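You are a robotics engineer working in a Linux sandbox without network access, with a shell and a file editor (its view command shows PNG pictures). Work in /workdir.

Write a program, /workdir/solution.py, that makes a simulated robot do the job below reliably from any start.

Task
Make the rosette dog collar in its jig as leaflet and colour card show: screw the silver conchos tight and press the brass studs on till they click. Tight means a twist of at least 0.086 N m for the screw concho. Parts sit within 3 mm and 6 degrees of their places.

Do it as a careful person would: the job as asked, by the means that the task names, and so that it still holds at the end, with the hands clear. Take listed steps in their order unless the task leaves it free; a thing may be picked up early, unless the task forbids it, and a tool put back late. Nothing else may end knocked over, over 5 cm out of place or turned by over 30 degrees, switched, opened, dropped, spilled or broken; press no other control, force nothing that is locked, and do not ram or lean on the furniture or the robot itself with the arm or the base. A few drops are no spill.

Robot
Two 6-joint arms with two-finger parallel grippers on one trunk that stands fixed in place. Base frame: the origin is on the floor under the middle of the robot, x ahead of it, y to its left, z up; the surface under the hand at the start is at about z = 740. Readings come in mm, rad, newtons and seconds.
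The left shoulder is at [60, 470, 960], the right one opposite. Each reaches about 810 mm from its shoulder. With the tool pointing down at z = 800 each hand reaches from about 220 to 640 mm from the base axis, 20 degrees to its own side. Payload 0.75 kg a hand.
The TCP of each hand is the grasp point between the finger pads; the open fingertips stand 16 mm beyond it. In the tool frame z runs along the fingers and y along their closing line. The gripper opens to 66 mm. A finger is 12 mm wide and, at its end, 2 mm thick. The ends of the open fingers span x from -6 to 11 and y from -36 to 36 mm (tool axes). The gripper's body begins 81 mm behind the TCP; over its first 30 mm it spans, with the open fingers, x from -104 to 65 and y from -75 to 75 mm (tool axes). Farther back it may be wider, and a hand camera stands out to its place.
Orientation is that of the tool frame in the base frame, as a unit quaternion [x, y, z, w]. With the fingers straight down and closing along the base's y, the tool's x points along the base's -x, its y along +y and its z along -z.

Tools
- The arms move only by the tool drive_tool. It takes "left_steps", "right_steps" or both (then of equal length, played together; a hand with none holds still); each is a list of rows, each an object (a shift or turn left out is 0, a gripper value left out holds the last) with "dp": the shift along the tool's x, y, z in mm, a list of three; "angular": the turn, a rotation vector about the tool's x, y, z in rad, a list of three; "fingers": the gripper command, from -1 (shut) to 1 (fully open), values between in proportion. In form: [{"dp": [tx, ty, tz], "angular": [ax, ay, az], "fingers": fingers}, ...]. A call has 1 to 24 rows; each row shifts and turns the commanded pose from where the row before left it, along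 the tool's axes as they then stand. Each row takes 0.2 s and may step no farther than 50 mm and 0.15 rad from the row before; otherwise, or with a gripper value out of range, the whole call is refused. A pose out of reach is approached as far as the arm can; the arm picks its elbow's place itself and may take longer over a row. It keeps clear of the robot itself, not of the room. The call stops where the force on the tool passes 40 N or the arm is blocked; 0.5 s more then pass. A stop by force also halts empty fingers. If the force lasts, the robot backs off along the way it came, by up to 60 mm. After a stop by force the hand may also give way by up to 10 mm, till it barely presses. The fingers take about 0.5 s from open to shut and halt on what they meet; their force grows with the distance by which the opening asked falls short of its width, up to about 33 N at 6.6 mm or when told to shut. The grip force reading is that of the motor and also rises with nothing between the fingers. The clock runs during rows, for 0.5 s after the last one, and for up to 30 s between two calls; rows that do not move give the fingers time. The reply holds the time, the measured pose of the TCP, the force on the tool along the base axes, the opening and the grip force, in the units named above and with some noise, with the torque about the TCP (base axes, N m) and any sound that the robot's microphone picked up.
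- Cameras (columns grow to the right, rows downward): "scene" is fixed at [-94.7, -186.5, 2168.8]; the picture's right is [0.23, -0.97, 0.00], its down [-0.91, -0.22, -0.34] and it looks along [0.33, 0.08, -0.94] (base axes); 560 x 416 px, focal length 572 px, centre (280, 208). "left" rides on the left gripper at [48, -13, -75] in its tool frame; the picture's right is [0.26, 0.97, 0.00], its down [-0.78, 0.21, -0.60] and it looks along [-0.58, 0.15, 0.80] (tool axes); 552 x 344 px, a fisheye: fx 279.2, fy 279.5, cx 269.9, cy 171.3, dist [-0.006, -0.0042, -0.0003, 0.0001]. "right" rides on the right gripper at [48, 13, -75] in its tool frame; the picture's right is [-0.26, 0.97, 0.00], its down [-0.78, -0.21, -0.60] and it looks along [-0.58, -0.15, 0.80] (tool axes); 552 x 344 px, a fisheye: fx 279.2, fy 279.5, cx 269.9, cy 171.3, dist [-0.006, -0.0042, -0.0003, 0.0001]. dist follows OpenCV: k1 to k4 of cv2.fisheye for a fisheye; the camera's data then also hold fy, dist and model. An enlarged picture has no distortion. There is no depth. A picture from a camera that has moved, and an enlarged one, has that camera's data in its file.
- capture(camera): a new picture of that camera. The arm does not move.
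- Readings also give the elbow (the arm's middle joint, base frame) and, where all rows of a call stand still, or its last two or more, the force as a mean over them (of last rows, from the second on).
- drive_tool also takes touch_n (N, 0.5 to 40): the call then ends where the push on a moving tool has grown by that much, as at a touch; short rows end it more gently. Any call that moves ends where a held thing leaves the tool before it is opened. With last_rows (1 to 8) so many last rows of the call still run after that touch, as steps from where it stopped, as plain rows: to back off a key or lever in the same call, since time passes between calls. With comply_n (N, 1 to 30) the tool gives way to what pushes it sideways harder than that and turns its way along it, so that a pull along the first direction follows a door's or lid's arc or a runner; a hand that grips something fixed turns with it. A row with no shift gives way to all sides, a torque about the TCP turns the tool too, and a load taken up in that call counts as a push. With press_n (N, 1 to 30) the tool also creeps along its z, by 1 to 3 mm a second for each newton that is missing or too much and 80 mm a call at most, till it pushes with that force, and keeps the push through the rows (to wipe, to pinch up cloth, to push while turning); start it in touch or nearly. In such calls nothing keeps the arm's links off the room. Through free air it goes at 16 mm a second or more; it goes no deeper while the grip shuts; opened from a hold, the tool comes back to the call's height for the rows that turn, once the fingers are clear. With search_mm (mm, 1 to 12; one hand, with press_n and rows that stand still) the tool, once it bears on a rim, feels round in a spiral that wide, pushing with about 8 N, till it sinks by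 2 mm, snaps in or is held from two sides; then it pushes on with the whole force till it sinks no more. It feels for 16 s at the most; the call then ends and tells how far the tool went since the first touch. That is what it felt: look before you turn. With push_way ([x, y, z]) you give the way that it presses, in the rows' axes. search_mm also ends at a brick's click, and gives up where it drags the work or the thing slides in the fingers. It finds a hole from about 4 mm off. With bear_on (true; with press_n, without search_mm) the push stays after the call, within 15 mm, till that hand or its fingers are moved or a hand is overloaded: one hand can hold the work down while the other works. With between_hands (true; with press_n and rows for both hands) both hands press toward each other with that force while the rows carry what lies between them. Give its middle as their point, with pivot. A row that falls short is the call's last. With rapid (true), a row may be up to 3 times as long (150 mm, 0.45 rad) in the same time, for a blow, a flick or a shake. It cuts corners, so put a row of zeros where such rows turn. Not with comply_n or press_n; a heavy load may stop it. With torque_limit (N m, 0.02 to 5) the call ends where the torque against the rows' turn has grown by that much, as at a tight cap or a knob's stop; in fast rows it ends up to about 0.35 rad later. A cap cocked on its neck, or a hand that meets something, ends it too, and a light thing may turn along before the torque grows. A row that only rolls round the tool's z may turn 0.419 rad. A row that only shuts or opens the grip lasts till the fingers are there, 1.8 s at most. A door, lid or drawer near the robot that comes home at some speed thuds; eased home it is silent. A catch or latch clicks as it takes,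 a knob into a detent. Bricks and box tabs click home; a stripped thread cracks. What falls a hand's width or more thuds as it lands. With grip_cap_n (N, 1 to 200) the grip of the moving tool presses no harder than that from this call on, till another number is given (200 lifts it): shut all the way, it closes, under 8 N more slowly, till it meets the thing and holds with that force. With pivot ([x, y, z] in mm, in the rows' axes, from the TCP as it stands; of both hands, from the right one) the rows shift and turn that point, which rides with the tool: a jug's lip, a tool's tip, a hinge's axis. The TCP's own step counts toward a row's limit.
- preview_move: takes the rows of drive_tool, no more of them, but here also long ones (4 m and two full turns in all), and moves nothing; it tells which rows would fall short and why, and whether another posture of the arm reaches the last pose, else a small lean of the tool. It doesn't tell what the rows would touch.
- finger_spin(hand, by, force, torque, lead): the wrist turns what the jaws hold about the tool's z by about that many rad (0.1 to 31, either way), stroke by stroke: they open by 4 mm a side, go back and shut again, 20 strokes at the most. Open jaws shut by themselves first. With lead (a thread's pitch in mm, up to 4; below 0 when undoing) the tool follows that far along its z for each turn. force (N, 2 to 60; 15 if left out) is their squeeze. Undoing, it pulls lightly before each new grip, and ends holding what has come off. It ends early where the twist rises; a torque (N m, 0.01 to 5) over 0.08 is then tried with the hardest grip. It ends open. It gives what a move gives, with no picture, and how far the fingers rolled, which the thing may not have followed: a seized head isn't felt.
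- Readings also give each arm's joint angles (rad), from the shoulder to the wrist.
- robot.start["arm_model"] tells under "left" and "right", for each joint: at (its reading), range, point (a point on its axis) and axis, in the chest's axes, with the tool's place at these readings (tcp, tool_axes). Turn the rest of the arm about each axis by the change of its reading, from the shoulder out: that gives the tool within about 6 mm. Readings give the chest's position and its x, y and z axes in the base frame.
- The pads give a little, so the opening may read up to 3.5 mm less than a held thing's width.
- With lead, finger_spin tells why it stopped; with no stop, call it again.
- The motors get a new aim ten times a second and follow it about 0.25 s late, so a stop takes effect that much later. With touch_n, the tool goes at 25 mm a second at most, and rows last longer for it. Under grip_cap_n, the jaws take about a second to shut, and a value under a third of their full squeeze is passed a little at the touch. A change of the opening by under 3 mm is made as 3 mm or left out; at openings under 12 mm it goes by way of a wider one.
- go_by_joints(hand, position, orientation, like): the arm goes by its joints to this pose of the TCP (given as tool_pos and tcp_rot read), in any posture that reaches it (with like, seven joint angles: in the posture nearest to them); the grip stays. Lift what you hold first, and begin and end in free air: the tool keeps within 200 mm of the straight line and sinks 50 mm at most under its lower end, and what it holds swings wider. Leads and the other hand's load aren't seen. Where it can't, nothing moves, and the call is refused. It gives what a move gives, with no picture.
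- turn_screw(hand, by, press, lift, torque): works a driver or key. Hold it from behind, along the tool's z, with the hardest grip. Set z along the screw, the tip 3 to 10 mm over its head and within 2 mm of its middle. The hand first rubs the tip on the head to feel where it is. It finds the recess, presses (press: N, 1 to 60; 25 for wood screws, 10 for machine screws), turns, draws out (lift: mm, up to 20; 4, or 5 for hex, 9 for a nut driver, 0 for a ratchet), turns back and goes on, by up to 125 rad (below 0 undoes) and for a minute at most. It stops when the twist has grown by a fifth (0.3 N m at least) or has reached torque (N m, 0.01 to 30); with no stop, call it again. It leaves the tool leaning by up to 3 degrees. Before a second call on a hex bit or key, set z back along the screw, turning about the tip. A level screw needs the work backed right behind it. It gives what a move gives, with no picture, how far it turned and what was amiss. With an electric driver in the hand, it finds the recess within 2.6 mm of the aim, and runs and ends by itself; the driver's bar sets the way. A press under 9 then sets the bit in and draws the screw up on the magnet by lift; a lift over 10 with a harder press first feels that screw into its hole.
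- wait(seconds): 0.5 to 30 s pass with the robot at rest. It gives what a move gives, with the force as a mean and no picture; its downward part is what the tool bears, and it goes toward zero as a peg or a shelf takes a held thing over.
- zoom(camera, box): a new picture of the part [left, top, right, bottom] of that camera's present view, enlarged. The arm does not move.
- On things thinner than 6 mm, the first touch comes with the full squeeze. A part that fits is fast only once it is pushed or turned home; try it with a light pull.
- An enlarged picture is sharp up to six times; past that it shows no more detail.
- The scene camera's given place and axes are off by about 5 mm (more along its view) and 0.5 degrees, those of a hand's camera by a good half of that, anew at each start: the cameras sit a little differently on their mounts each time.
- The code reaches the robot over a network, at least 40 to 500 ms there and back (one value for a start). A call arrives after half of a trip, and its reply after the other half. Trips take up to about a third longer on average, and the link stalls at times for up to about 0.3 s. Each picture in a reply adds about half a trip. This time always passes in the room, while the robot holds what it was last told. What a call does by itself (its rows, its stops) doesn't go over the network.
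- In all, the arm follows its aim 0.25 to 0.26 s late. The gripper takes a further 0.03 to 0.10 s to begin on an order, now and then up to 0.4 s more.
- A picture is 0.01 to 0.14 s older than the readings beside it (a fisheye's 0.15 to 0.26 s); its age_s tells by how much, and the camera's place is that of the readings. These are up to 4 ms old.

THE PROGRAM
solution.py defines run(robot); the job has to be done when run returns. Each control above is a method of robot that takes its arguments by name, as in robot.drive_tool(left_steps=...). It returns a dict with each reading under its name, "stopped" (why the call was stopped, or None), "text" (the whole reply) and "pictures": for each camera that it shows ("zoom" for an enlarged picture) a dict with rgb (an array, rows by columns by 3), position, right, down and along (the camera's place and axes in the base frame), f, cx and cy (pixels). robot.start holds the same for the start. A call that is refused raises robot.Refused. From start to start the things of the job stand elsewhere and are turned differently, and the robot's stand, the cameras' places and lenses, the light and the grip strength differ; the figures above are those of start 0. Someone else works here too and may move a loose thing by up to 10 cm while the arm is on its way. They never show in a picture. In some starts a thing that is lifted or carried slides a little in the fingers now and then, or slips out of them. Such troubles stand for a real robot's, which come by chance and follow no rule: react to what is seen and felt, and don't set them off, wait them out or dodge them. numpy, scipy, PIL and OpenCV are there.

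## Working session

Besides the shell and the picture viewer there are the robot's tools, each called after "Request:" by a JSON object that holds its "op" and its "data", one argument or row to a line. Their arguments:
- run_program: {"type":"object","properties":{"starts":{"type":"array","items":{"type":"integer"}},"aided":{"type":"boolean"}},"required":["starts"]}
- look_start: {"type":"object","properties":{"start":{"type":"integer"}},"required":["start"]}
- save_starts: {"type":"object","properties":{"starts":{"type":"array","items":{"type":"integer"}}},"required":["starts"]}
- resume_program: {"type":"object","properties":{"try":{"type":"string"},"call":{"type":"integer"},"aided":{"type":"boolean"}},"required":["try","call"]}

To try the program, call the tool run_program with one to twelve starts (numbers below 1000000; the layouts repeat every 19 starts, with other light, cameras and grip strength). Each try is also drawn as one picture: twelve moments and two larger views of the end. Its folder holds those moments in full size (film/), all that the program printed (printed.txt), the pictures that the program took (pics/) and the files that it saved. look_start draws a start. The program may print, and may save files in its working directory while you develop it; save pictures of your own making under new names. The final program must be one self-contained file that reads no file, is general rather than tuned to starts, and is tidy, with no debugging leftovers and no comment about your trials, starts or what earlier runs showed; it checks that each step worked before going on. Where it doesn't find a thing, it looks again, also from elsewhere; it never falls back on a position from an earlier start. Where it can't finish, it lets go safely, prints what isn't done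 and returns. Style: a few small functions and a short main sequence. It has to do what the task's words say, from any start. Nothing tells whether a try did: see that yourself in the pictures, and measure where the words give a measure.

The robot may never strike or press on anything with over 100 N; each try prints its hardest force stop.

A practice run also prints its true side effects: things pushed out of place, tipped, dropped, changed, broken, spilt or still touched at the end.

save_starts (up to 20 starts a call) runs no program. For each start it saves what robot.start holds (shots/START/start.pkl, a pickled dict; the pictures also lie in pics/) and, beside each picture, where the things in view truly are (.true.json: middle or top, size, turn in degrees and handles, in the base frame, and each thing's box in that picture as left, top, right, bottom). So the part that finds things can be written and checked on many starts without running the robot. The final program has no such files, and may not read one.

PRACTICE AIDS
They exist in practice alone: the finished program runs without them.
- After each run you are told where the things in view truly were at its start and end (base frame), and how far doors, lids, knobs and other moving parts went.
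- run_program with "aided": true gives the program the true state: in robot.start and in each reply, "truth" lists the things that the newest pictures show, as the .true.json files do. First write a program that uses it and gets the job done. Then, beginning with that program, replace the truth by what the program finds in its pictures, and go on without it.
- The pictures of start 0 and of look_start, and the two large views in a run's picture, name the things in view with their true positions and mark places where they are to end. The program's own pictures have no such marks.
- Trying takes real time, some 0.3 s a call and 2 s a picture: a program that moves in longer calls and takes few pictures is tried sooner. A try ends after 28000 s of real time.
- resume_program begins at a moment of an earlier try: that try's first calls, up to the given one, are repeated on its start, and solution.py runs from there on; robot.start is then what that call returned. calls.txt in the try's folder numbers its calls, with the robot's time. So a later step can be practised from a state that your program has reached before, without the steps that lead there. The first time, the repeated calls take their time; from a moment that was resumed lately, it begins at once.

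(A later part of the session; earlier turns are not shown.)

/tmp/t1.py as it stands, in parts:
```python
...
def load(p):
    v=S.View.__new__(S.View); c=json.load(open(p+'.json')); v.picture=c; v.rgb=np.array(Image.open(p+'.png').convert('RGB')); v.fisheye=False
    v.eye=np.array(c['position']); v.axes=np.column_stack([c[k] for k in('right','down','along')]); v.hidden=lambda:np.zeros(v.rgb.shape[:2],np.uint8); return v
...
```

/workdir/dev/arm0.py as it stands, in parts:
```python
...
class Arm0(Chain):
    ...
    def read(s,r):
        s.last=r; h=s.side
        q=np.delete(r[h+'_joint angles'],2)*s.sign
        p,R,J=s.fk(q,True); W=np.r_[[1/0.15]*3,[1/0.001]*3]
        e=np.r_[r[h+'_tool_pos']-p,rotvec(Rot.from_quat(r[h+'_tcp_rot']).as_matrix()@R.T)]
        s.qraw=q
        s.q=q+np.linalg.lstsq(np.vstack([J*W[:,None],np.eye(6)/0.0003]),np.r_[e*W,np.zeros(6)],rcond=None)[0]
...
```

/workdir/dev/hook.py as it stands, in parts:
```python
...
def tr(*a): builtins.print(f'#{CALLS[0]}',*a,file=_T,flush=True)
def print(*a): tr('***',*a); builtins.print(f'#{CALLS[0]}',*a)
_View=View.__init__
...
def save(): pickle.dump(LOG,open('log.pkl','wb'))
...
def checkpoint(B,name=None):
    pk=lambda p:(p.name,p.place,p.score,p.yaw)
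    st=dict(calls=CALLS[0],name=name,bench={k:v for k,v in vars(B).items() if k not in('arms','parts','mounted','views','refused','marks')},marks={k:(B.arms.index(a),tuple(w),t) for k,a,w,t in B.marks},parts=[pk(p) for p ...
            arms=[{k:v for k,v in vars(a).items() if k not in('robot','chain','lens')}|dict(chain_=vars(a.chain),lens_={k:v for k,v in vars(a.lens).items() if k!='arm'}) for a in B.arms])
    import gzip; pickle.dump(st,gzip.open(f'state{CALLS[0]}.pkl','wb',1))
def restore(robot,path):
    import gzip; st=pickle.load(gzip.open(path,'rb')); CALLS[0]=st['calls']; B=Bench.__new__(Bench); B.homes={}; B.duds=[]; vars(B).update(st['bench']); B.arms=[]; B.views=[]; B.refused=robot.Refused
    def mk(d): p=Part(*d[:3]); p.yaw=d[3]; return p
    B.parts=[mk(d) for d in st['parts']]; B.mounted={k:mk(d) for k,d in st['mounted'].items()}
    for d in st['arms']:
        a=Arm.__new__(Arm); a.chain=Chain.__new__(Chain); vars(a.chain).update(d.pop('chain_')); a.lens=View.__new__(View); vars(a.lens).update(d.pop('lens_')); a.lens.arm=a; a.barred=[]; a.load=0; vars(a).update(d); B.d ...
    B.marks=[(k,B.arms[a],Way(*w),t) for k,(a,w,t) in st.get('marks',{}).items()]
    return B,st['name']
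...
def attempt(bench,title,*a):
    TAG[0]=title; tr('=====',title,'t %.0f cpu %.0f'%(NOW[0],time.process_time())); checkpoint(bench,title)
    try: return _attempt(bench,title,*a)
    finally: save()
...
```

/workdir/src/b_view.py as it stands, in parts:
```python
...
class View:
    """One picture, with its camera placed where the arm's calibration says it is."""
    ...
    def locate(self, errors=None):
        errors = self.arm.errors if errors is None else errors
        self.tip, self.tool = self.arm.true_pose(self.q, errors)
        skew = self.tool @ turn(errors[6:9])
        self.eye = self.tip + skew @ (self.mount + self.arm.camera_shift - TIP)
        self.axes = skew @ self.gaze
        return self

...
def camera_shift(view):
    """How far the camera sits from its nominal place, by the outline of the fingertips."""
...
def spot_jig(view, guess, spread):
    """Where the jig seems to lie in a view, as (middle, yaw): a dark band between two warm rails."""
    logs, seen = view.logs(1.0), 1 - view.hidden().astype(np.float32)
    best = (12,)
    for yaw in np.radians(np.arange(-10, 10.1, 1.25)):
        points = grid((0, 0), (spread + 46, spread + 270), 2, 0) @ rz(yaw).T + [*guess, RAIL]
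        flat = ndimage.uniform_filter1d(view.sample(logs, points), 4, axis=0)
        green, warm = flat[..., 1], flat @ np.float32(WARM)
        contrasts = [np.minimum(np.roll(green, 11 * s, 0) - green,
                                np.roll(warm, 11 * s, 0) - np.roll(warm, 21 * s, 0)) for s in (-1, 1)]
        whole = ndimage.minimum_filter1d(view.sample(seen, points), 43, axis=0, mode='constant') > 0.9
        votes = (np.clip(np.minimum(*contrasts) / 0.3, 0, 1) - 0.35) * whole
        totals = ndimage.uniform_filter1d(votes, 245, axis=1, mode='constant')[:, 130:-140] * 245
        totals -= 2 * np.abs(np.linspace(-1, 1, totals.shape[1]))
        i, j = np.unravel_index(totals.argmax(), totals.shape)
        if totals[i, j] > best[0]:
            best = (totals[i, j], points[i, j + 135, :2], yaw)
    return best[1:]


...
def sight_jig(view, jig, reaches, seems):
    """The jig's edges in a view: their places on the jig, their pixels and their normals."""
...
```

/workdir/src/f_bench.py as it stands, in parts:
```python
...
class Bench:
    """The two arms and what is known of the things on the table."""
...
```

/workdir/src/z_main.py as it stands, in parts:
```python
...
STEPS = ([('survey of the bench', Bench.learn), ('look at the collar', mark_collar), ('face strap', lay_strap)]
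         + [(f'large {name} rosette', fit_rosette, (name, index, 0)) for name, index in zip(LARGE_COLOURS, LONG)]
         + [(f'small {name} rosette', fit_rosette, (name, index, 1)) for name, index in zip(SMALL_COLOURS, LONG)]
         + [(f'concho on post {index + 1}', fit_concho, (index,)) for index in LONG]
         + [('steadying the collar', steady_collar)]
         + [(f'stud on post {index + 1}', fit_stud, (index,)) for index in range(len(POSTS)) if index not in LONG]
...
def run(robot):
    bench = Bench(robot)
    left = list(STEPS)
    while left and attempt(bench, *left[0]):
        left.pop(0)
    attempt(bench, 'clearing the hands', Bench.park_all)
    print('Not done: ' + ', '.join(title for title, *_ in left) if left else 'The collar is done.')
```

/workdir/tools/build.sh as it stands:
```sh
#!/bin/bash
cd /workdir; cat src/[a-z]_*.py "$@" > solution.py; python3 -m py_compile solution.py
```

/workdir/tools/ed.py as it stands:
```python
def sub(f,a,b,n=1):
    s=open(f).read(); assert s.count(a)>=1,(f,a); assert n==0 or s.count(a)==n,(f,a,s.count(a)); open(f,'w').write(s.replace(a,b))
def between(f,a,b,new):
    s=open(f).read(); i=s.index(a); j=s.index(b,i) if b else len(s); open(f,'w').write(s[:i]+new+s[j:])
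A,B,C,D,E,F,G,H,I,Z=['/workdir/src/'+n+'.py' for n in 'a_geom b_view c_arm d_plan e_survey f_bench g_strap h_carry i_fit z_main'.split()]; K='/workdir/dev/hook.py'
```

View /tmp/m0.png

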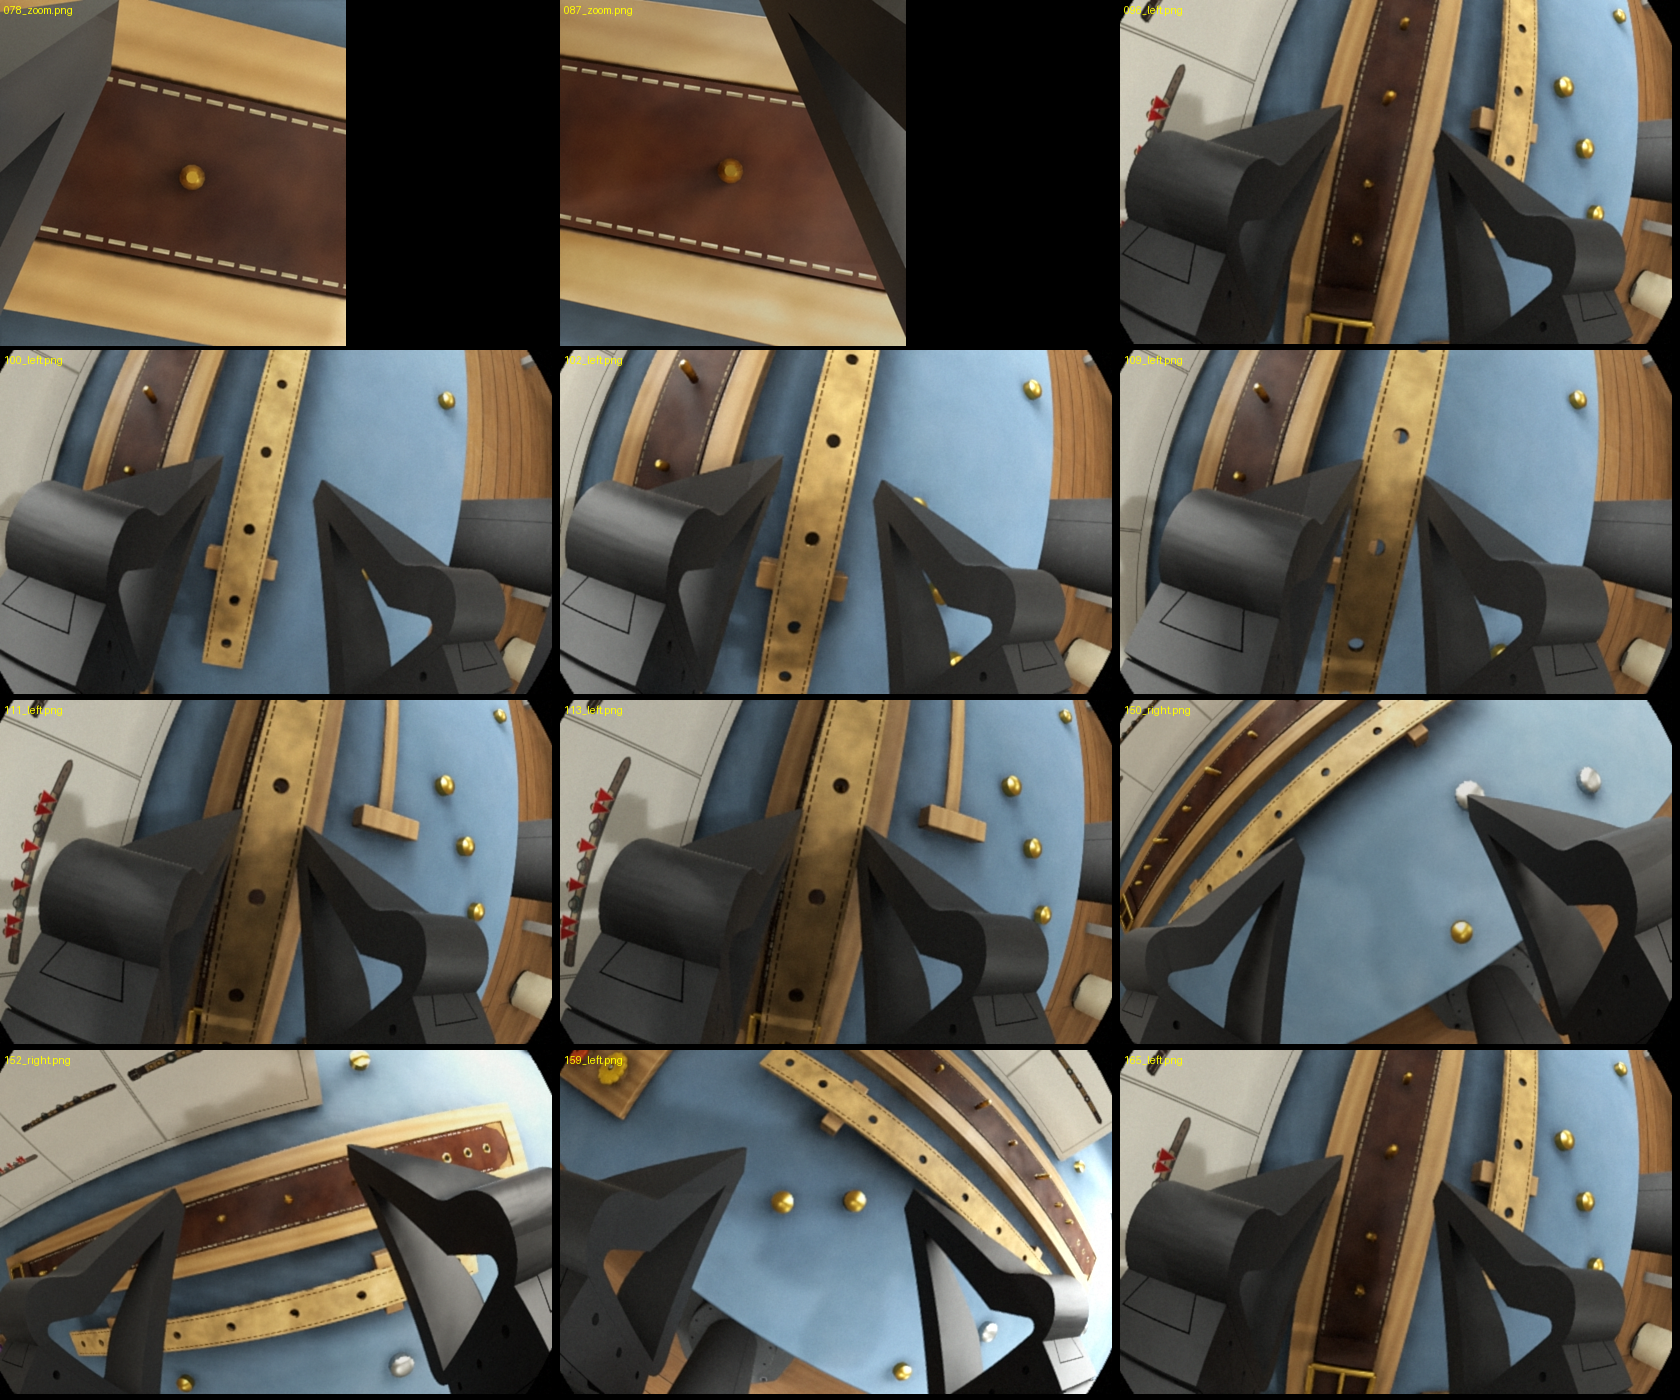

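View /tmp/m3.png

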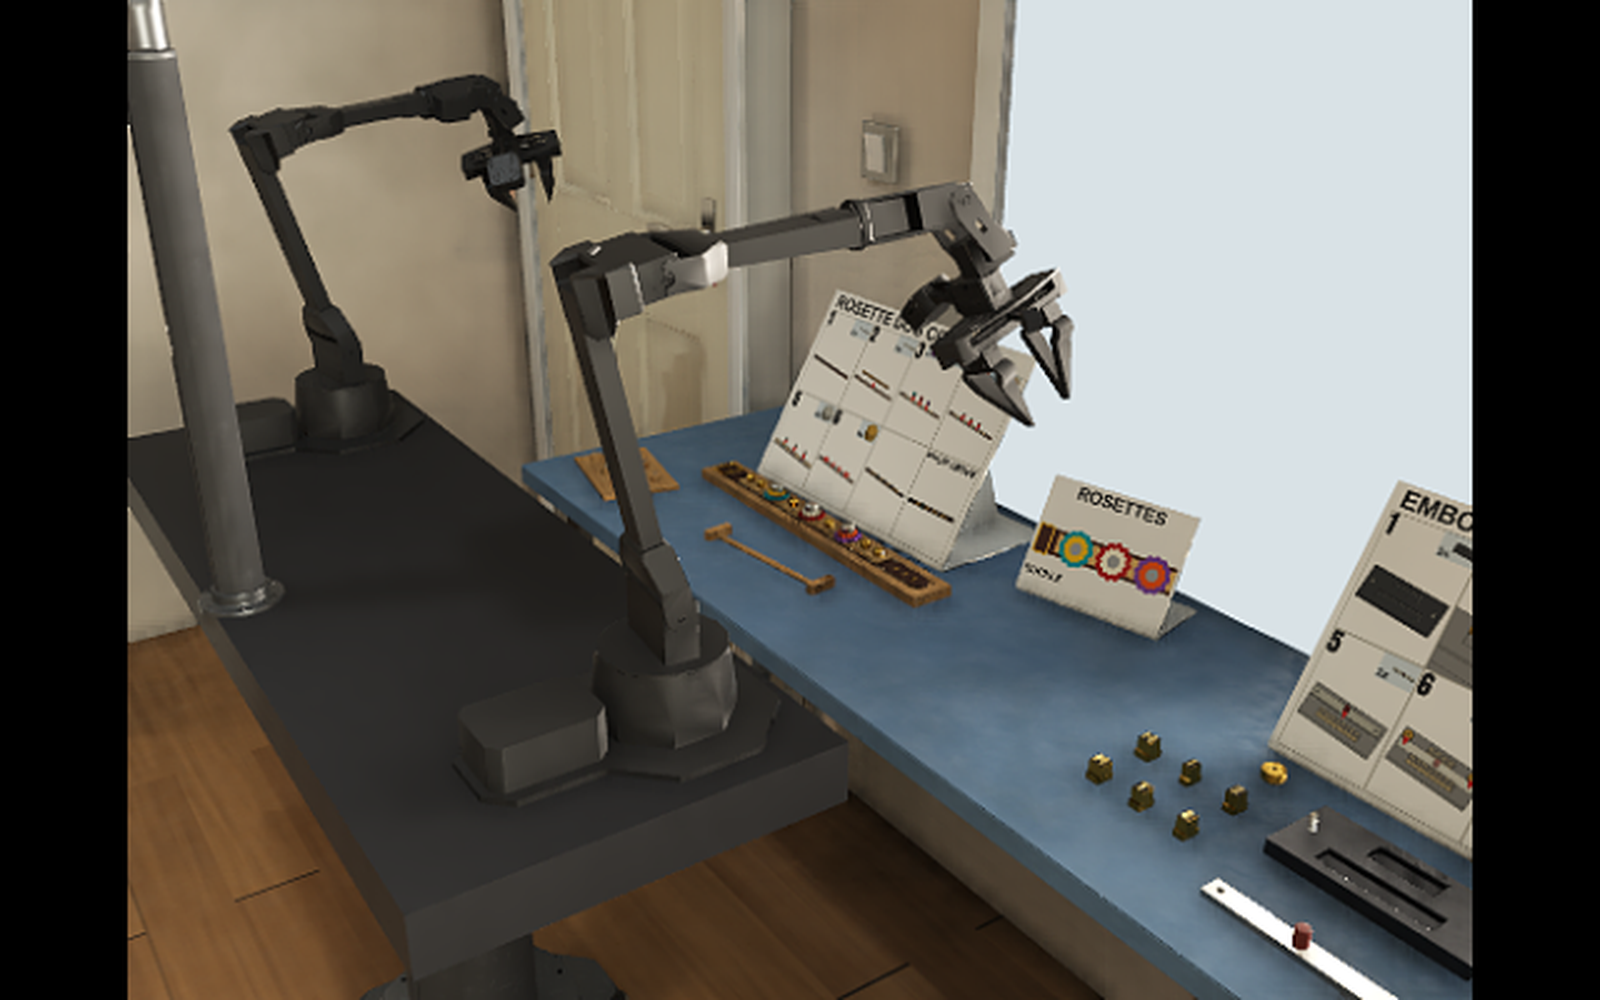

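```bash
cd /workdir; cat > dev/e39.py <<'E'

_sj=spot_jig
def spot_jig(v,g,s):
    r=_sj(v,g,s); tr('spot',v.arm.side,v.eye,np.array(g),s,r); return r
_fe=fit_errors
def fit_errors(a,j,s,sc):
    r=_fe(a,j,s,sc); tr('FIT',r,len(s)); return r
def main(robot):
    B=Bench(robot); attempt(B,*STEPS[0]); print(B.jig); checkpoint(B,'x')
E
tools/build.sh dev/hook.py dev/e39.py; python3 - <<'E'
from PIL import Image, ImageDraw
import glob,os
fs=sorted(glob.glob('runs/070_start179/pics/*.png'),key=lambda f:int(os.path.basename(f).split('_')[0]))
fs=[f for f in fs if 0<int(os.path.basename(f).split('_')[0])<=72][:20]
W=Image.new('RGB',(1800,1410))
for i,f in enumerate(fs):
    im=Image.open(f).convert('RGB'); im.thumbnail((448,280))
    ImageDraw.Draw(im).text((4,4),os.path.basename(f),fill=(255,255,0))
    W.paste(im,((i%4)*450,(i//4)*282))
W.save('/tmp/m.png')
E
```

```text
(no output)
```

Request:
{"op": "resume_program", "data": {
  "try": "070_start179",
  "call": 0
}}

```text
refused: call: 1 to 549 in that try
```

View /tmp/m.png

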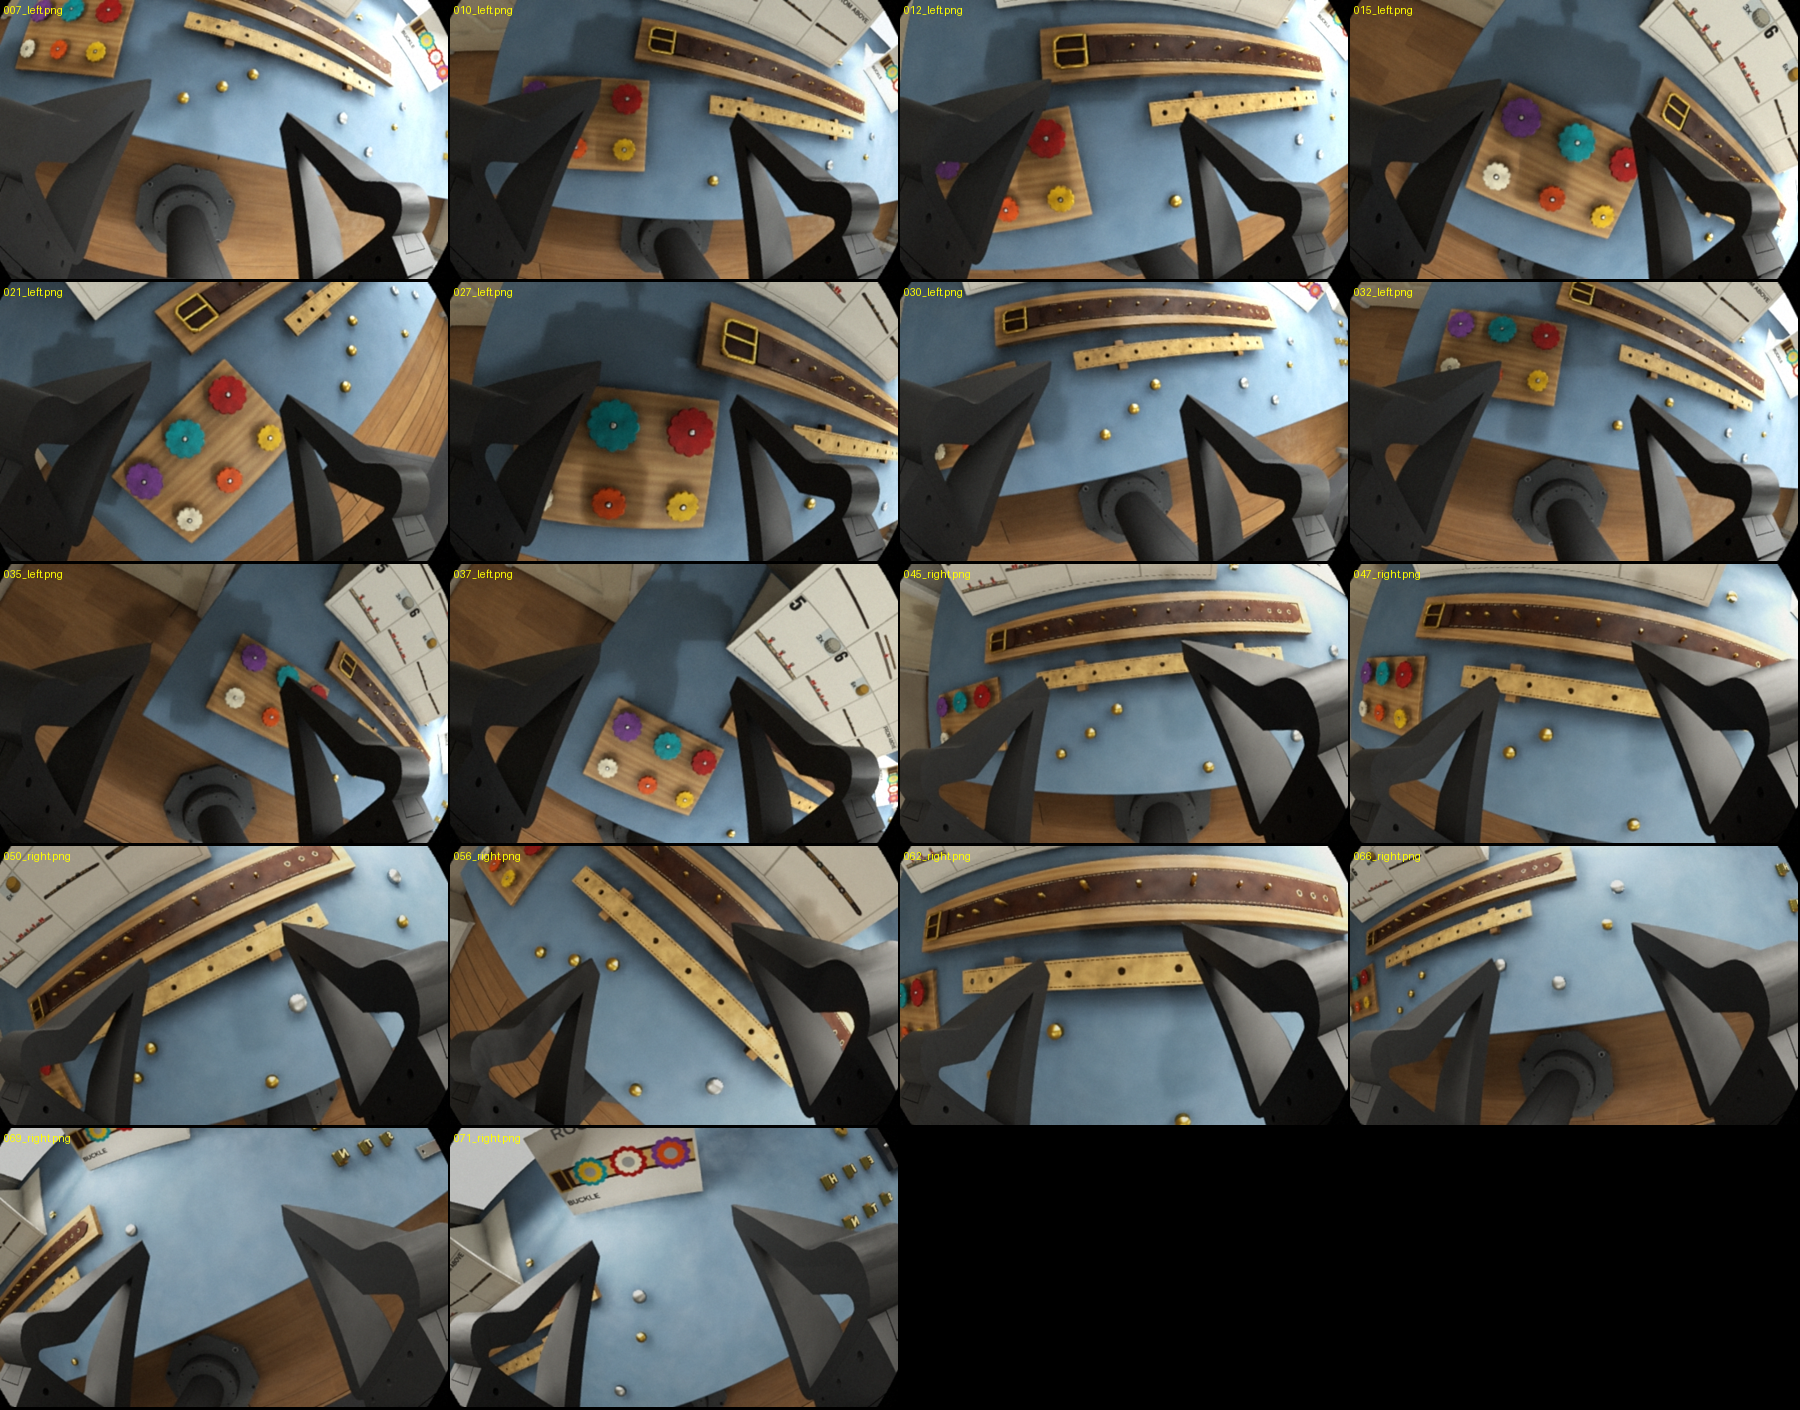

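Request:
{"op": "run_program", "data": {
  "starts": [179],
  "aided": true
}}

```text
start 179: the program ran to its end; ended at 151 s after 52 calls; force stops 0; side effects: none; picture: runs/071_start179/film.png
truly, at the start (base frame, mm): face strap middle [518.0, -7.0, 756.0], turned -89.0 degrees; large leather rosette middle [498.0, 324.0, 760.0], turned -86.0 degrees; large leather rosette middle [503.0, 266.0, 760.0], turned -86.0 degrees; large leather rosette middle [494.0, 382.0, 760.0], turned -86.0 degrees; small leather rosette middle [443.0, 262.0, 760.0], turned -86.0 degrees; small leather rosette middle [434.0, 377.0, 760.0], turned -86.0 degrees; small leather rosette middle [438.0, 319.0, 760.0], turned -86.0 degrees; screw concho middle [532.0, -299.0, 745.0], turned -35.0 degrees; screw concho middle [452.0, -113.0, 745.0], turned 28.0 degrees; screw concho middle [412.0, -196.0, 745.0], turned 39.0 degrees; brass stud middle [385.0, -58.0, 746.0], turned 134.0 degrees; brass stud middle [440.0, 92.0, 746.0], turned 132.0 degrees; brass stud middle [670.0, -139.0, 746.0], turned 78.0 degrees; brass stud middle [479.0, -274.0, 746.0], turned 138.0 degrees; brass stud middle [412.0, 137.0, 746.0], turned -52.0 degrees; brass stud middle [468.0, 55.0, 746.0], turned -8.0 degrees
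truly, at the end (base frame, mm): face strap middle [518.0, -7.0, 756.0], turned -89.0 degrees; large leather rosette middle [498.0, 324.0, 760.0], turned -86.0 degrees; large leather rosette middle [503.0, 266.0, 760.0], turned -86.0 degrees; large leather rosette middle [494.0, 382.0, 760.0], turned -86.0 degrees; small leather rosette middle [443.0, 262.0, 760.0], turned -86.0 degrees; small leather rosette middle [434.0, 377.0, 760.0], turned -86.0 degrees; small leather rosette middle [438.0, 319.0, 760.0], turned -86.0 degrees; screw concho middle [532.0, -299.0, 745.0], turned -35.0 degrees; screw concho middle [452.0, -113.0, 745.0], turned 28.0 degrees; screw concho middle [412.0, -196.0, 745.0], turned 39.0 degrees; brass stud middle [385.0, -58.0, 746.0], turned 134.0 degrees; brass stud middle [440.0, 92.0, 746.0], turned 132.0 degrees; brass stud middle [670.0, -139.0, 746.0], turned 78.0 degrees; brass stud middle [479.0, -274.0, 746.0], turned 138.0 degrees; brass stud middle [412.0, 137.0, 746.0], turned -52.0 degrees; brass stud middle [468.0, 55.0, 746.0], turned -8.0 degrees
#52 [591.47  45.31]
#52 t 151 cpu 33
```

```bash
cd /workdir; d=$(ls -d runs/*_start179 | tail -1); echo $d; cut -c1-170 $d/trace.txt; ls runs/06[125]_*/log.pkl runs/060_*/log.pkl runs/05*/log.pkl 2>/dev/null | wc -l; du -sh runs/065_start150/log.pkl
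```

```text
runs/071_start179
#0 ===== survey of the bench t 0 cpu 0
#5 spot left [ 379.   142.4 1025.3] [500   0] 130 (array([579.43, 122.65]), np.float64(-0.04363323129985824))
#7 spot left [ 470.6  266.5 1021.4] [579.43 122.65] 90 (array([579.5 , 100.56]), np.float64(-0.08726646259971647))
#9 spot left [514.9 247.4 968.2] [579.5  100.56] 90 (array([584.11, 140.35]), np.float64(-0.06544984694978735))
#52 spot left [ 470.53  266.19 1025.39] [584.11 140.35] 50 (array([580.1 ,  94.52]), np.float64(-0.08726646259971647))
#52 spot left [514.75 247.14 972.19] [584.11 140.35] 50 (array([580.03, 138.52]), np.float64(-0.04363323129985824))
#52 spot left [490.45 379.87 971.19] [584.11 140.35] 50 ()
#52 spot left [518.43 306.87 971.09] [584.11 140.35] 50 ()
#52 spot left [513.83 323.08 921.39] [584.11 140.35] 50 (array([582.11, 140.43]), np.float64(-0.04363323129985824))
#52 spot left [ 448.73  176.33 1040.79] [584.11 140.35] 50 (array([578.85,  90.58]), np.float64(-0.06544984694978735))
#52 spot left [ 405.17  271.77 1041.29] [584.11 140.35] 50 (array([573.25, 120.8 ]), np.float64(-0.04363323129985824))
#52 spot left [ 400.46  448.49 1041.09] [584.11 140.35] 50 (array([561.03,  90.84]), np.float64(-0.02181661564992912))
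#52 spot left [ 529.47  408.49 1041.29] [584.11 140.35] 50 ()
#52 spot right [ 473.79   -5.93 1022.76] [584.11 140.35] 50 (array([576.11,  90.35]), np.float64(0.0))
#52 spot right [520.13  -9.3  967.47] [584.11 140.35] 50 (array([585.02,  90.31]), np.float64(-0.02181661564992912))
#52 spot right [ 489.25 -101.52  967.08] [584.11 140.35] 50 (array([576.11, 104.35]), np.float64(0.0))
#52 spot right [523.47 -26.82 967.44] [584.11 140.35] 50 (array([576.11, 140.17]), np.float64(0.02181661564992912))
#52 spot right [515.76 -46.87 918.26] [584.11 140.35] 50 (array([592.1 , 139.82]), np.float64(-0.06544984694978735))
#52 spot right [ 402.57 -275.17 1036.27] [584.11 140.35] 50 (array([585.93,  90.22]), np.float64(-0.04363323129985824))
#52 spot right [ 398.19 -450.58 1037.57] [584.11 140.35] 50 (array([603.66,  88.44]), np.float64(-0.08726646259971647))
#52 spot right [ 526.59 -409.68 1037.25] [584.11 140.35] 50 ()
#52 FIT [601.52 110.93] 13
#52 spot left [ 476.66  273.08 1029.22] [601.52 110.93] 24 (array([601.52,  86.93]), np.float64(0.0))
#52 spot left [521.98 255.54 976.34] [601.52 110.93] 24 (array([602.99,  86.89]), np.float64(-0.02181661564992912))
#52 spot left [494.57 386.81 973.84] [601.52 110.93] 24 ()
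#52 spot left [526.59 318.13 972.96] [601.52 110.93] 24 ()
#52 spot left [518.97 330.2  923.9 ] [601.52 110.93] 24 (array([601.52, 110.93]), np.float64(0.02181661564992912))
#52 spot left [ 456.73  183.01 1045.13] [601.52 110.93] 24 (array([599.52,  86.93]), np.float64(0.0))
#52 spot left [ 410.84  276.93 1044.75] [601.52 110.93] 24 (array([599.52,  86.93]), np.float64(0.0))
#52 spot left [ 403.28  454.71 1044.92] [601.52 110.93] 24 (array([600.04,  86.89]), np.float64(0.02181661564992912))
#52 spot left [ 532.88  417.33 1045.11] [601.52 110.93] 24 ()
#52 spot right [ 474.67   -1.07 1033.39] [601.52 110.93] 24 (array([599.52,  86.93]), np.float64(0.0))
#52 spot right [520.83  -3.88 977.96] [601.52 110.93] 24 (array([598.99,  86.98]), np.float64(-0.02181661564992912))
#52 spot right [491.91 -94.76 975.94] [601.52 110.93] 24 (array([599.25,  98.98]), np.float64(-0.02181661564992912))
#52 spot right [525.11 -23.92 975.27] [601.52 110.93] 24 (array([595.52, 110.8 ]), np.float64(0.02181661564992912))
#52 spot right [516.78 -39.47 927.81] [601.52 110.93] 24 (array([600.99,  86.93]), np.float64(-0.02181661564992912))
#52 spot right [ 405.31 -268.43 1044.31] [601.52 110.93] 24 (array([600.99,  86.93]), np.float64(-0.02181661564992912))
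#52 spot right [ 403.14 -445.91 1045.5 ] [601.52 110.93] 24 (array([607.93,  86.46]), np.float64(-0.06544984694978735))
#52 spot right [ 531.11 -404.73 1046.1 ] [601.52 110.93] 24 ()
#52 FIT [600.78  67.21] 13
#52 FIT [595.4  51. ] 17
#52 FIT [592.33  48.83] 17
#52 FIT [591.47  45.31] 17
#52 *** [591.47  45.31]
#52 *** t 151 cpu 33
112
14M	runs/065_start150/log.pkl
```

```bash
cd /workdir; cat > /tmp/e3.py <<'E'
exec(open('tools/ed.py').read())
between(B,'def calibrate(arms, views, jig):','    for arm in arms:\n        arm.table_tint','''def close_in(arms, views, jig):
    """Fit both arms' errors and the jig's place to the survey's views, ever more narrowly."""
    for spread, reaches, scale in ((50, (8, 50), 12), (24, (6, 50), 6), (0, (6, 30), 3),
                                   (0, (4, 10), 1.2), (0, (3, 3), 0.6)):
        seems = [spot_jig(view.locate(), jig, spread) if spread else (jig, 0) for view in views]
        sightings = [sight_jig(view.locate(), jig, reaches, seen) for view, seen in zip(views, seems) if seen]
        jig = fit_errors(arms, jig, sightings, scale)
    return jig


def calibrate(arms, views, jig):
    """Calibrate arms and cameras on the jig, afresh for as long as it turns out to lie far from the guess."""
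    for arm in arms:
        arm.camera_shift = np.median([camera_shift(view) for view in views if view.arm is arm], 0)
    for _ in range(4):
        for arm in arms:
            arm.errors = np.zeros(13)
        guess, jig = jig, close_in(arms, views, jig)
        if abs(jig[1] - guess[1]) < 25:
            break
''')
E
python3 /tmp/e3.py; tail -32 src/b_view.py; tools/build.sh dev/hook.py; cp solution.py /tmp/sol_dev.py; cp bak/solution_070.py solution.py
cat > /tmp/t2.py <<'E'
import sys,os,glob,pickle,time,gzip; os.chdir('/tmp'); sys.path.insert(0,'/tmp')
import sol_dev as S, numpy as np, cv2
cv2.setNumThreads(1)
class R: Refused=Exception
def test(run,off):
    st=sorted(glob.glob(f'/workdir/runs/{run}/state*.pkl'),key=lambda f:int(f.split('state')[1][:-4]))[1]
    B,_=S.restore(R,st); jig0=B.jig.copy(); e0=[a.errors.copy() for a in B.arms]
    L=[l for l in pickle.load(open(f'/workdir/runs/{run}/log.pkl','rb')) if l[0]=='pic' and l[2]['tag']=='survey of the bench']
    for a in B.arms: a.errors=np.zeros(13); a.camera_shift=np.zeros(3)
    V=[]
    for _,side,d in L[1:]:
        a=B.arms[side=='right']; a.q,a.width=d['q'],d['width']; p=dict(d['picture']); p['rgb']=cv2.imdecode(p['rgb'],1); v=S.View.__new__(S.View); S._View(v,p,a); V.append(v)
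    true=np.array([min((437,487,537,587),key=lambda x:abs(x-jig0[0])),min((-80,-30,20,70),key=lambda y:abs(y-jig0[1]))]) if '179' not in run else np.array([587,20])
    steps=[]; ci=S.close_in
    def spy(*a): r=ci(*a); steps.append((r-true).round(1)); return r
    S.close_in=spy; t=time.time(); S.calibrate(B.arms,V,true+np.array([-5.,off])); S.close_in=ci
    print(run,off,'was',(jig0-true).round(1),'now',*steps,'derr %.4f'%max(abs(a.errors-e).max() for a,e in zip(B.arms,e0)),'%.0f s'%(time.time()-t),flush=True)
for a in sys.argv[1:]:
    r,o=a.split(':'); test(r,float(o))
E
export OMP_NUM_THREADS=1 OPENBLAS_NUM_THREADS=1
(timeout 170 python3 /tmp/t2.py 071_start179:120 065_start160:120 065_start146:-120 065_start147:60 065_start148:0 > /tmp/o1 2>&1 &) ; timeout 170 python3 /tmp/t2.py 065_start162:150 065_start164:-90 065_start173:90 065_start155:120 065_start144:-45 > /tmp/o2 2>&1; sleep 5; cat /tmp/o1 /tmp/o2
```

```text
    middle, yaw = seems
    parts = []
    for part, reach in zip((outward[:, 1] == 0, outward[:, 1] != 0), reaches):
        expected = points[part] @ rz(yaw).T + [*middle, 0]
        found, pixels, normals = trace_edges(view, expected, outward[part], mixes[part], reach)
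        parts.append((points[part][found], pixels[found], normals[found]))
    return (view, *map(np.concatenate, zip(*parts)))


def close_in(arms, views, jig):
    """Fit both arms' errors and the jig's place to the survey's views, ever more narrowly."""
    for spread, reaches, scale in ((50, (8, 50), 12), (24, (6, 50), 6), (0, (6, 30), 3),
                                   (0, (4, 10), 1.2), (0, (3, 3), 0.6)):
        seems = [spot_jig(view.locate(), jig, spread) if spread else (jig, 0) for view in views]
        sightings = [sight_jig(view.locate(), jig, reaches, seen) for view, seen in zip(views, seems) if seen]
        jig = fit_errors(arms, jig, sightings, scale)
    return jig


def calibrate(arms, views, jig):
    """Calibrate arms and cameras on the jig, afresh for as long as it turns out to lie far from the guess."""
    for arm in arms:
        arm.camera_shift = np.median([camera_shift(view) for view in views if view.arm is arm], 0)
    for _ in range(4):
        for arm in arms:
            arm.errors = np.zeros(13)
        guess, jig = jig, close_in(arms, views, jig)
        if abs(jig[1] - guess[1]) < 25:
            break
    for arm in arms:
        arm.table_tint = table_tint([view.locate() for view in views if view.arm is arm], jig)
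    return jig
071_start179 120.0 was [ 4.5 25.3] now [ 4.4 42.6] [ 4.9 -1.8] [ 5.  -1.8] derr 0.0207 12 s
065_start160 120.0 was [ 3.4 -0.6] now [ 3.2 -0.4] [ 3.2 -0.6] derr 0.0007 9 s
065_start146 -120.0 was [-3.1  1.1] now [ -3.9 -43.5] [-2.8  1. ] [-2.8  1.1] derr 0.0017 12 s
065_start147 60.0 was [ 2.7 -0. ] now [ 3.  -0.1] [ 3.  -0.1] derr 0.0009 9 s
065_start162 150.0 was [-4.6  1.6] now [ -7.8 144.9] derr 0.0227 6 s
065_start164 -90.0 was [-2.1 -3.3] now [  2.4 -15.7] [-2.5 -3.8] derr 0.0035 8 s
065_start173 90.0 was [4.  3.2] now [4.  3.5] [4.  3.6] derr 0.0020 9 s
065_start155 120.0 was [-7.8  0.9] now [-7.8  0.7] [-7.7  0.8] derr 0.0006 9 s
065_start144 -45.0 was [1.  0.9] now [1.1 0.7] [1.  0.7] derr 0.0018 8 s
```

```bash
cd /workdir; sed -i 's/    return best\[1:\]/    return best[1:] if not globals().get("FULL") else best/' /tmp/sol_dev.py; cat > /tmp/t3.py <<'E'
import sys,os,glob,pickle,time,gzip; os.chdir('/tmp'); sys.path.insert(0,'/tmp')
import sol_dev as S, numpy as np, cv2
cv2.setNumThreads(1); S.FULL=1
class R: Refused=Exception
def test(run):
    st=sorted(glob.glob(f'{run}/state*.pkl'),key=lambda f:int(f.split('state')[1][:-4]))[1]
    B,_=S.restore(R,st); jig0=B.jig.copy()
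    L=[l for l in pickle.load(open(f'{run}/log.pkl','rb')) if l[0]=='pic' and l[2]['tag']=='survey of the bench']
    for a in B.arms: a.errors=np.zeros(13)
    V=[]
    for _,side,d in L[1:]:
        a=B.arms[side=='right']; a.q,a.width=d['q'],d['width']; p=dict(d['picture']); p['rgb']=cv2.imdecode(p['rgb'],1); v=S.View.__new__(S.View); S._View(v,p,a); V.append(v)
    true=np.array([min((437,487,537,587),key=lambda x:abs(x-jig0[0])),min((-80,-30,20,70),key=lambda y:abs(y-jig0[1]))]) if '179' not in run else np.array([587,20])
    g=[v for v in V if v.arm.side=='right'][0].tip[1]+130; t=time.time()
    r=[(S.spot_jig(v,(true[0]-5,0),130),v.arm.side[0]) for v in V]; r=sorted([(x[0],x[1][1]-true[1],s) for x,s in r if len(x)>1],reverse=True)
    print(run[-12:],'guess off %4.0f'%(g-true[1]),'median %4.0f'%np.median([x[1] for x in r]),' '.join('%s%.0f:%+.0f'%(s,a,b) for a,b,s in r[:7]),'%.0fs'%(time.time()-t),flush=True)
runs=['/workdir/runs/071_start179']+sorted(glob.glob('/workdir/runs/06[0125]_start*'))
for r in runs[int(sys.argv[1])::2]:
    try: test(r)
    except Exception as e: print(r,repr(e)[:80])
E
export OMP_NUM_THREADS=1 OPENBLAS_NUM_THREADS=1
timeout 150 python3 /tmp/t3.py 0 > /tmp/o1 2>&1 & timeout 150 python3 /tmp/t3.py 1 > /tmp/o2 2>&1; wait; cat /tmp/o1 /tmp/o2
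```

```text
071_start179 guess off  121 median  -20 r135:-20 r122:-62 l120:+73 l114:+110 l112:+8 l101:+95 l99:+14 2s
060_start113 guess off  -74 median  -19 r157:+15 l157:-63 r156:-2 r155:-1 l145:-68 l139:-78 l132:-20 2s
060_start115 guess off   12 median   -9 r150:+36 r140:+22 l139:-5 r132:+34 l130:+18 l128:-16 l104:-18 2s
060_start117 guess off  -12 median   24 l158:+1 l157:-4 r155:+62 r155:+30 r149:+54 l143:-17 l136:+31 2s
060_start119 guess off  -24 median   13 l157:-40 l157:-12 r154:+24 r150:+40 r141:+24 l138:-22 l133:+30 2s
060_start121 guess off  -36 median   10 l158:+2 r157:+12 l156:-4 l145:-26 r143:+6 r133:+18 l130:+30 2s
060_start123 guess off  -69 median  -20 l152:-88 l151:-30 r149:+14 r148:+18 l138:-60 r122:+28 l107:-20 2s
061_start125 guess off   31 median    2 r153:-0 l147:+16 r145:+2 l138:+26 l130:+32 l124:-20 r120:+2 2s
061_start127 guess off   30 median    1 l144:+28 r141:+21 l129:+34 r127:+5 r117:-8 l107:+24 r100:-57 2s
061_start129 guess off   29 median  -16 r155:-10 l145:+8 l133:+30 r131:-34 l127:+26 l116:-20 r115:-18 2s
061_start131 guess off   44 median   34 r153:+44 r150:+31 l145:+24 l145:+40 l136:+34 r130:+52 l125:+80 2s
061_start138 guess off  -31 median    9 r157:+14 l157:-36 r150:+30 r149:+20 l149:-14 l136:-24 l126:+30 2s
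061_start142 guess off  -59 median  -17 l152:-26 l152:-80 r148:+18 r146:+12 l141:-66 r132:+30 l128:-20 2s
062_start133 guess off   59 median   31 r156:+30 r146:+70 l146:+31 l129:+56 l128:+45 r125:+52 l111:+32 2s
062_start136 guess off  -21 median   23 l157:+1 l155:-4 r154:+40 r154:+42 r151:+48 l144:-16 l130:+31 2s
062_start139 guess off  -45 median   -6 l158:-14 r156:-4 l155:-20 l142:-40 r140:-8 l132:+16 r121:-5 2s
062_start143 guess off  -63 median   -9 l158:-24 r157:-4 l156:-24 r155:+16 l138:-50 r128:-13 r124:-23 2s
062_start154 guess off  -21 median  -20 l157:-9 l149:-36 l139:-13 r139:-20 r134:-40 l130:-19 r122:-68 2s
062_start161 guess off  -56 median  -18 l152:-26 l151:-76 r148:+18 r146:+6 l139:-58 r129:+20 l127:-20 2s
065_start146 guess off   28 median   -1 l143:+32 r138:+24 r132:+3 l130:+40 r116:-6 l106:+26 r106:-52 2s
065_start148 guess off   26 median  -16 r155:-8 l148:+20 r135:-26 l134:+28 l129:+24 l116:-20 r114:-19 2s
065_start150 guess off   42 median   40 r151:+35 r149:+44 l143:+32 l143:+48 l135:+40 r130:+52 l118:+80 2s
065_start155 guess off  -28 median   18 l158:-1 r158:+30 l156:-6 r156:+54 r155:+58 l141:-21 l129:+31 2s
065_start162 guess off  -43 median   -6 l158:-22 l157:-20 r150:-11 l145:-48 r141:-1 l133:+18 r121:-25 2s
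065_start173 guess off  -10 median  -20 l157:-4 l151:-37 r143:-44 l141:-11 l140:+7 l130:-31 r128:-62 2s
060_start112 guess off   36 median   41 r153:+50 l145:+26 l142:+42 r138:+41 r133:+58 l133:+36 l116:+80 2s
060_start114 guess off   58 median   33 r156:+34 r148:+76 l144:+33 l129:+56 l127:+45 r125:+54 r109:+29 2s
060_start116 guess off  -12 median  -19 l157:-6 l154:-16 r144:-32 l140:-15 l133:-19 r130:-54 r117:-52 2s
060_start118 guess off  -27 median  -24 l157:-22 r155:-27 r150:-16 l141:-28 r136:-7 l132:-48 l131:-30 2s
060_start120 guess off  -47 median   -7 l158:-8 r155:-6 l149:-20 r143:-8 r141:-12 l140:-36 l128:+24 2s
060_start122 guess off   62 median  -20 r145:-20 l142:+52 l136:+58 r125:-54 l119:+63 l107:-20 r100:-32 2s
061_start124 guess off  -54 median    1 l158:-56 l157:-22 r156:-1 r153:+18 l143:-52 l131:+8 r125:-21 2s
061_start126 guess off   95 median   22 r154:+22 r140:-12 l117:+48 l112:+62 r105:+32 l95:-6 r80:+4 2s
061_start128 guess off   -6 median    2 r154:+6 l150:+0 r139:+4 l138:-1 l135:-2 r134:+8 l125:-19 2s
061_start130 guess off   15 median    8 r159:+3 l149:+7 l148:+25 l147:+16 r137:+22 l136:+9 r133:+37 2s
061_start135 guess off  -16 median  -19 l157:-6 l152:-19 r144:-20 l143:-13 l142:+4 l132:-19 r129:-48 2s
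061_start141 guess off   58 median  -20 r144:-20 l139:+56 l134:+62 r128:-58 r119:-26 l115:+70 l103:-20 2s
062_start132 guess off  -81 median  -21 r159:-3 r159:+1 r159:+18 l159:-63 l154:-72 l143:-82 l134:-22 2s
062_start134 guess off   -2 median   -6 l151:-3 r150:+20 r142:+20 r139:+36 l131:-21 l130:+10 l104:-18 2s
062_start137 guess off  -26 median  -19 l156:-20 r150:-19 r149:-16 l140:-28 l134:-48 l134:-32 r130:-11 2s
062_start140 guess off  -21 median    6 l158:-32 l157:-9 r155:+6 l142:-26 l136:+31 r133:-4 r131:+10 2s
062_start145 guess off  108 median   31 r156:+20 r138:-19 r127:+36 l119:+38 l114:+61 r106:+36 l102:+7 2s
062_start157 guess off  -20 median   16 l156:-42 r150:+20 r149:+20 r146:+32 l144:-24 l141:-24 r122:+12 2s
065_start144 guess off   24 median    4 r158:+4 r157:+12 l144:+4 l135:+28 l129:+36 r128:+12 l121:-2 2s
065_start147 guess off  -15 median    1 r156:+8 r153:+6 l143:-8 l139:-18 r135:+6 r135:+4 l135:-7 2s
065_start149 guess off    6 median   12 r159:+5 l149:+23 r149:+36 r146:+57 l145:+19 l139:+9 l125:-17 2s
065_start151 guess off  -75 median  -20 r157:-1 l157:-66 r154:+4 l152:-63 r140:+22 l138:-78 l131:-20 2s
065_start160 guess off   52 median  -20 l142:+48 l134:+54 l121:+58 r120:-58 r119:-20 l107:-20 r102:-32 2s
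065_start164 guess off  104 median   23 r146:+28 r142:-20 l118:+43 l113:+62 r106:+38 l94:+18 l93:+7 2s
```

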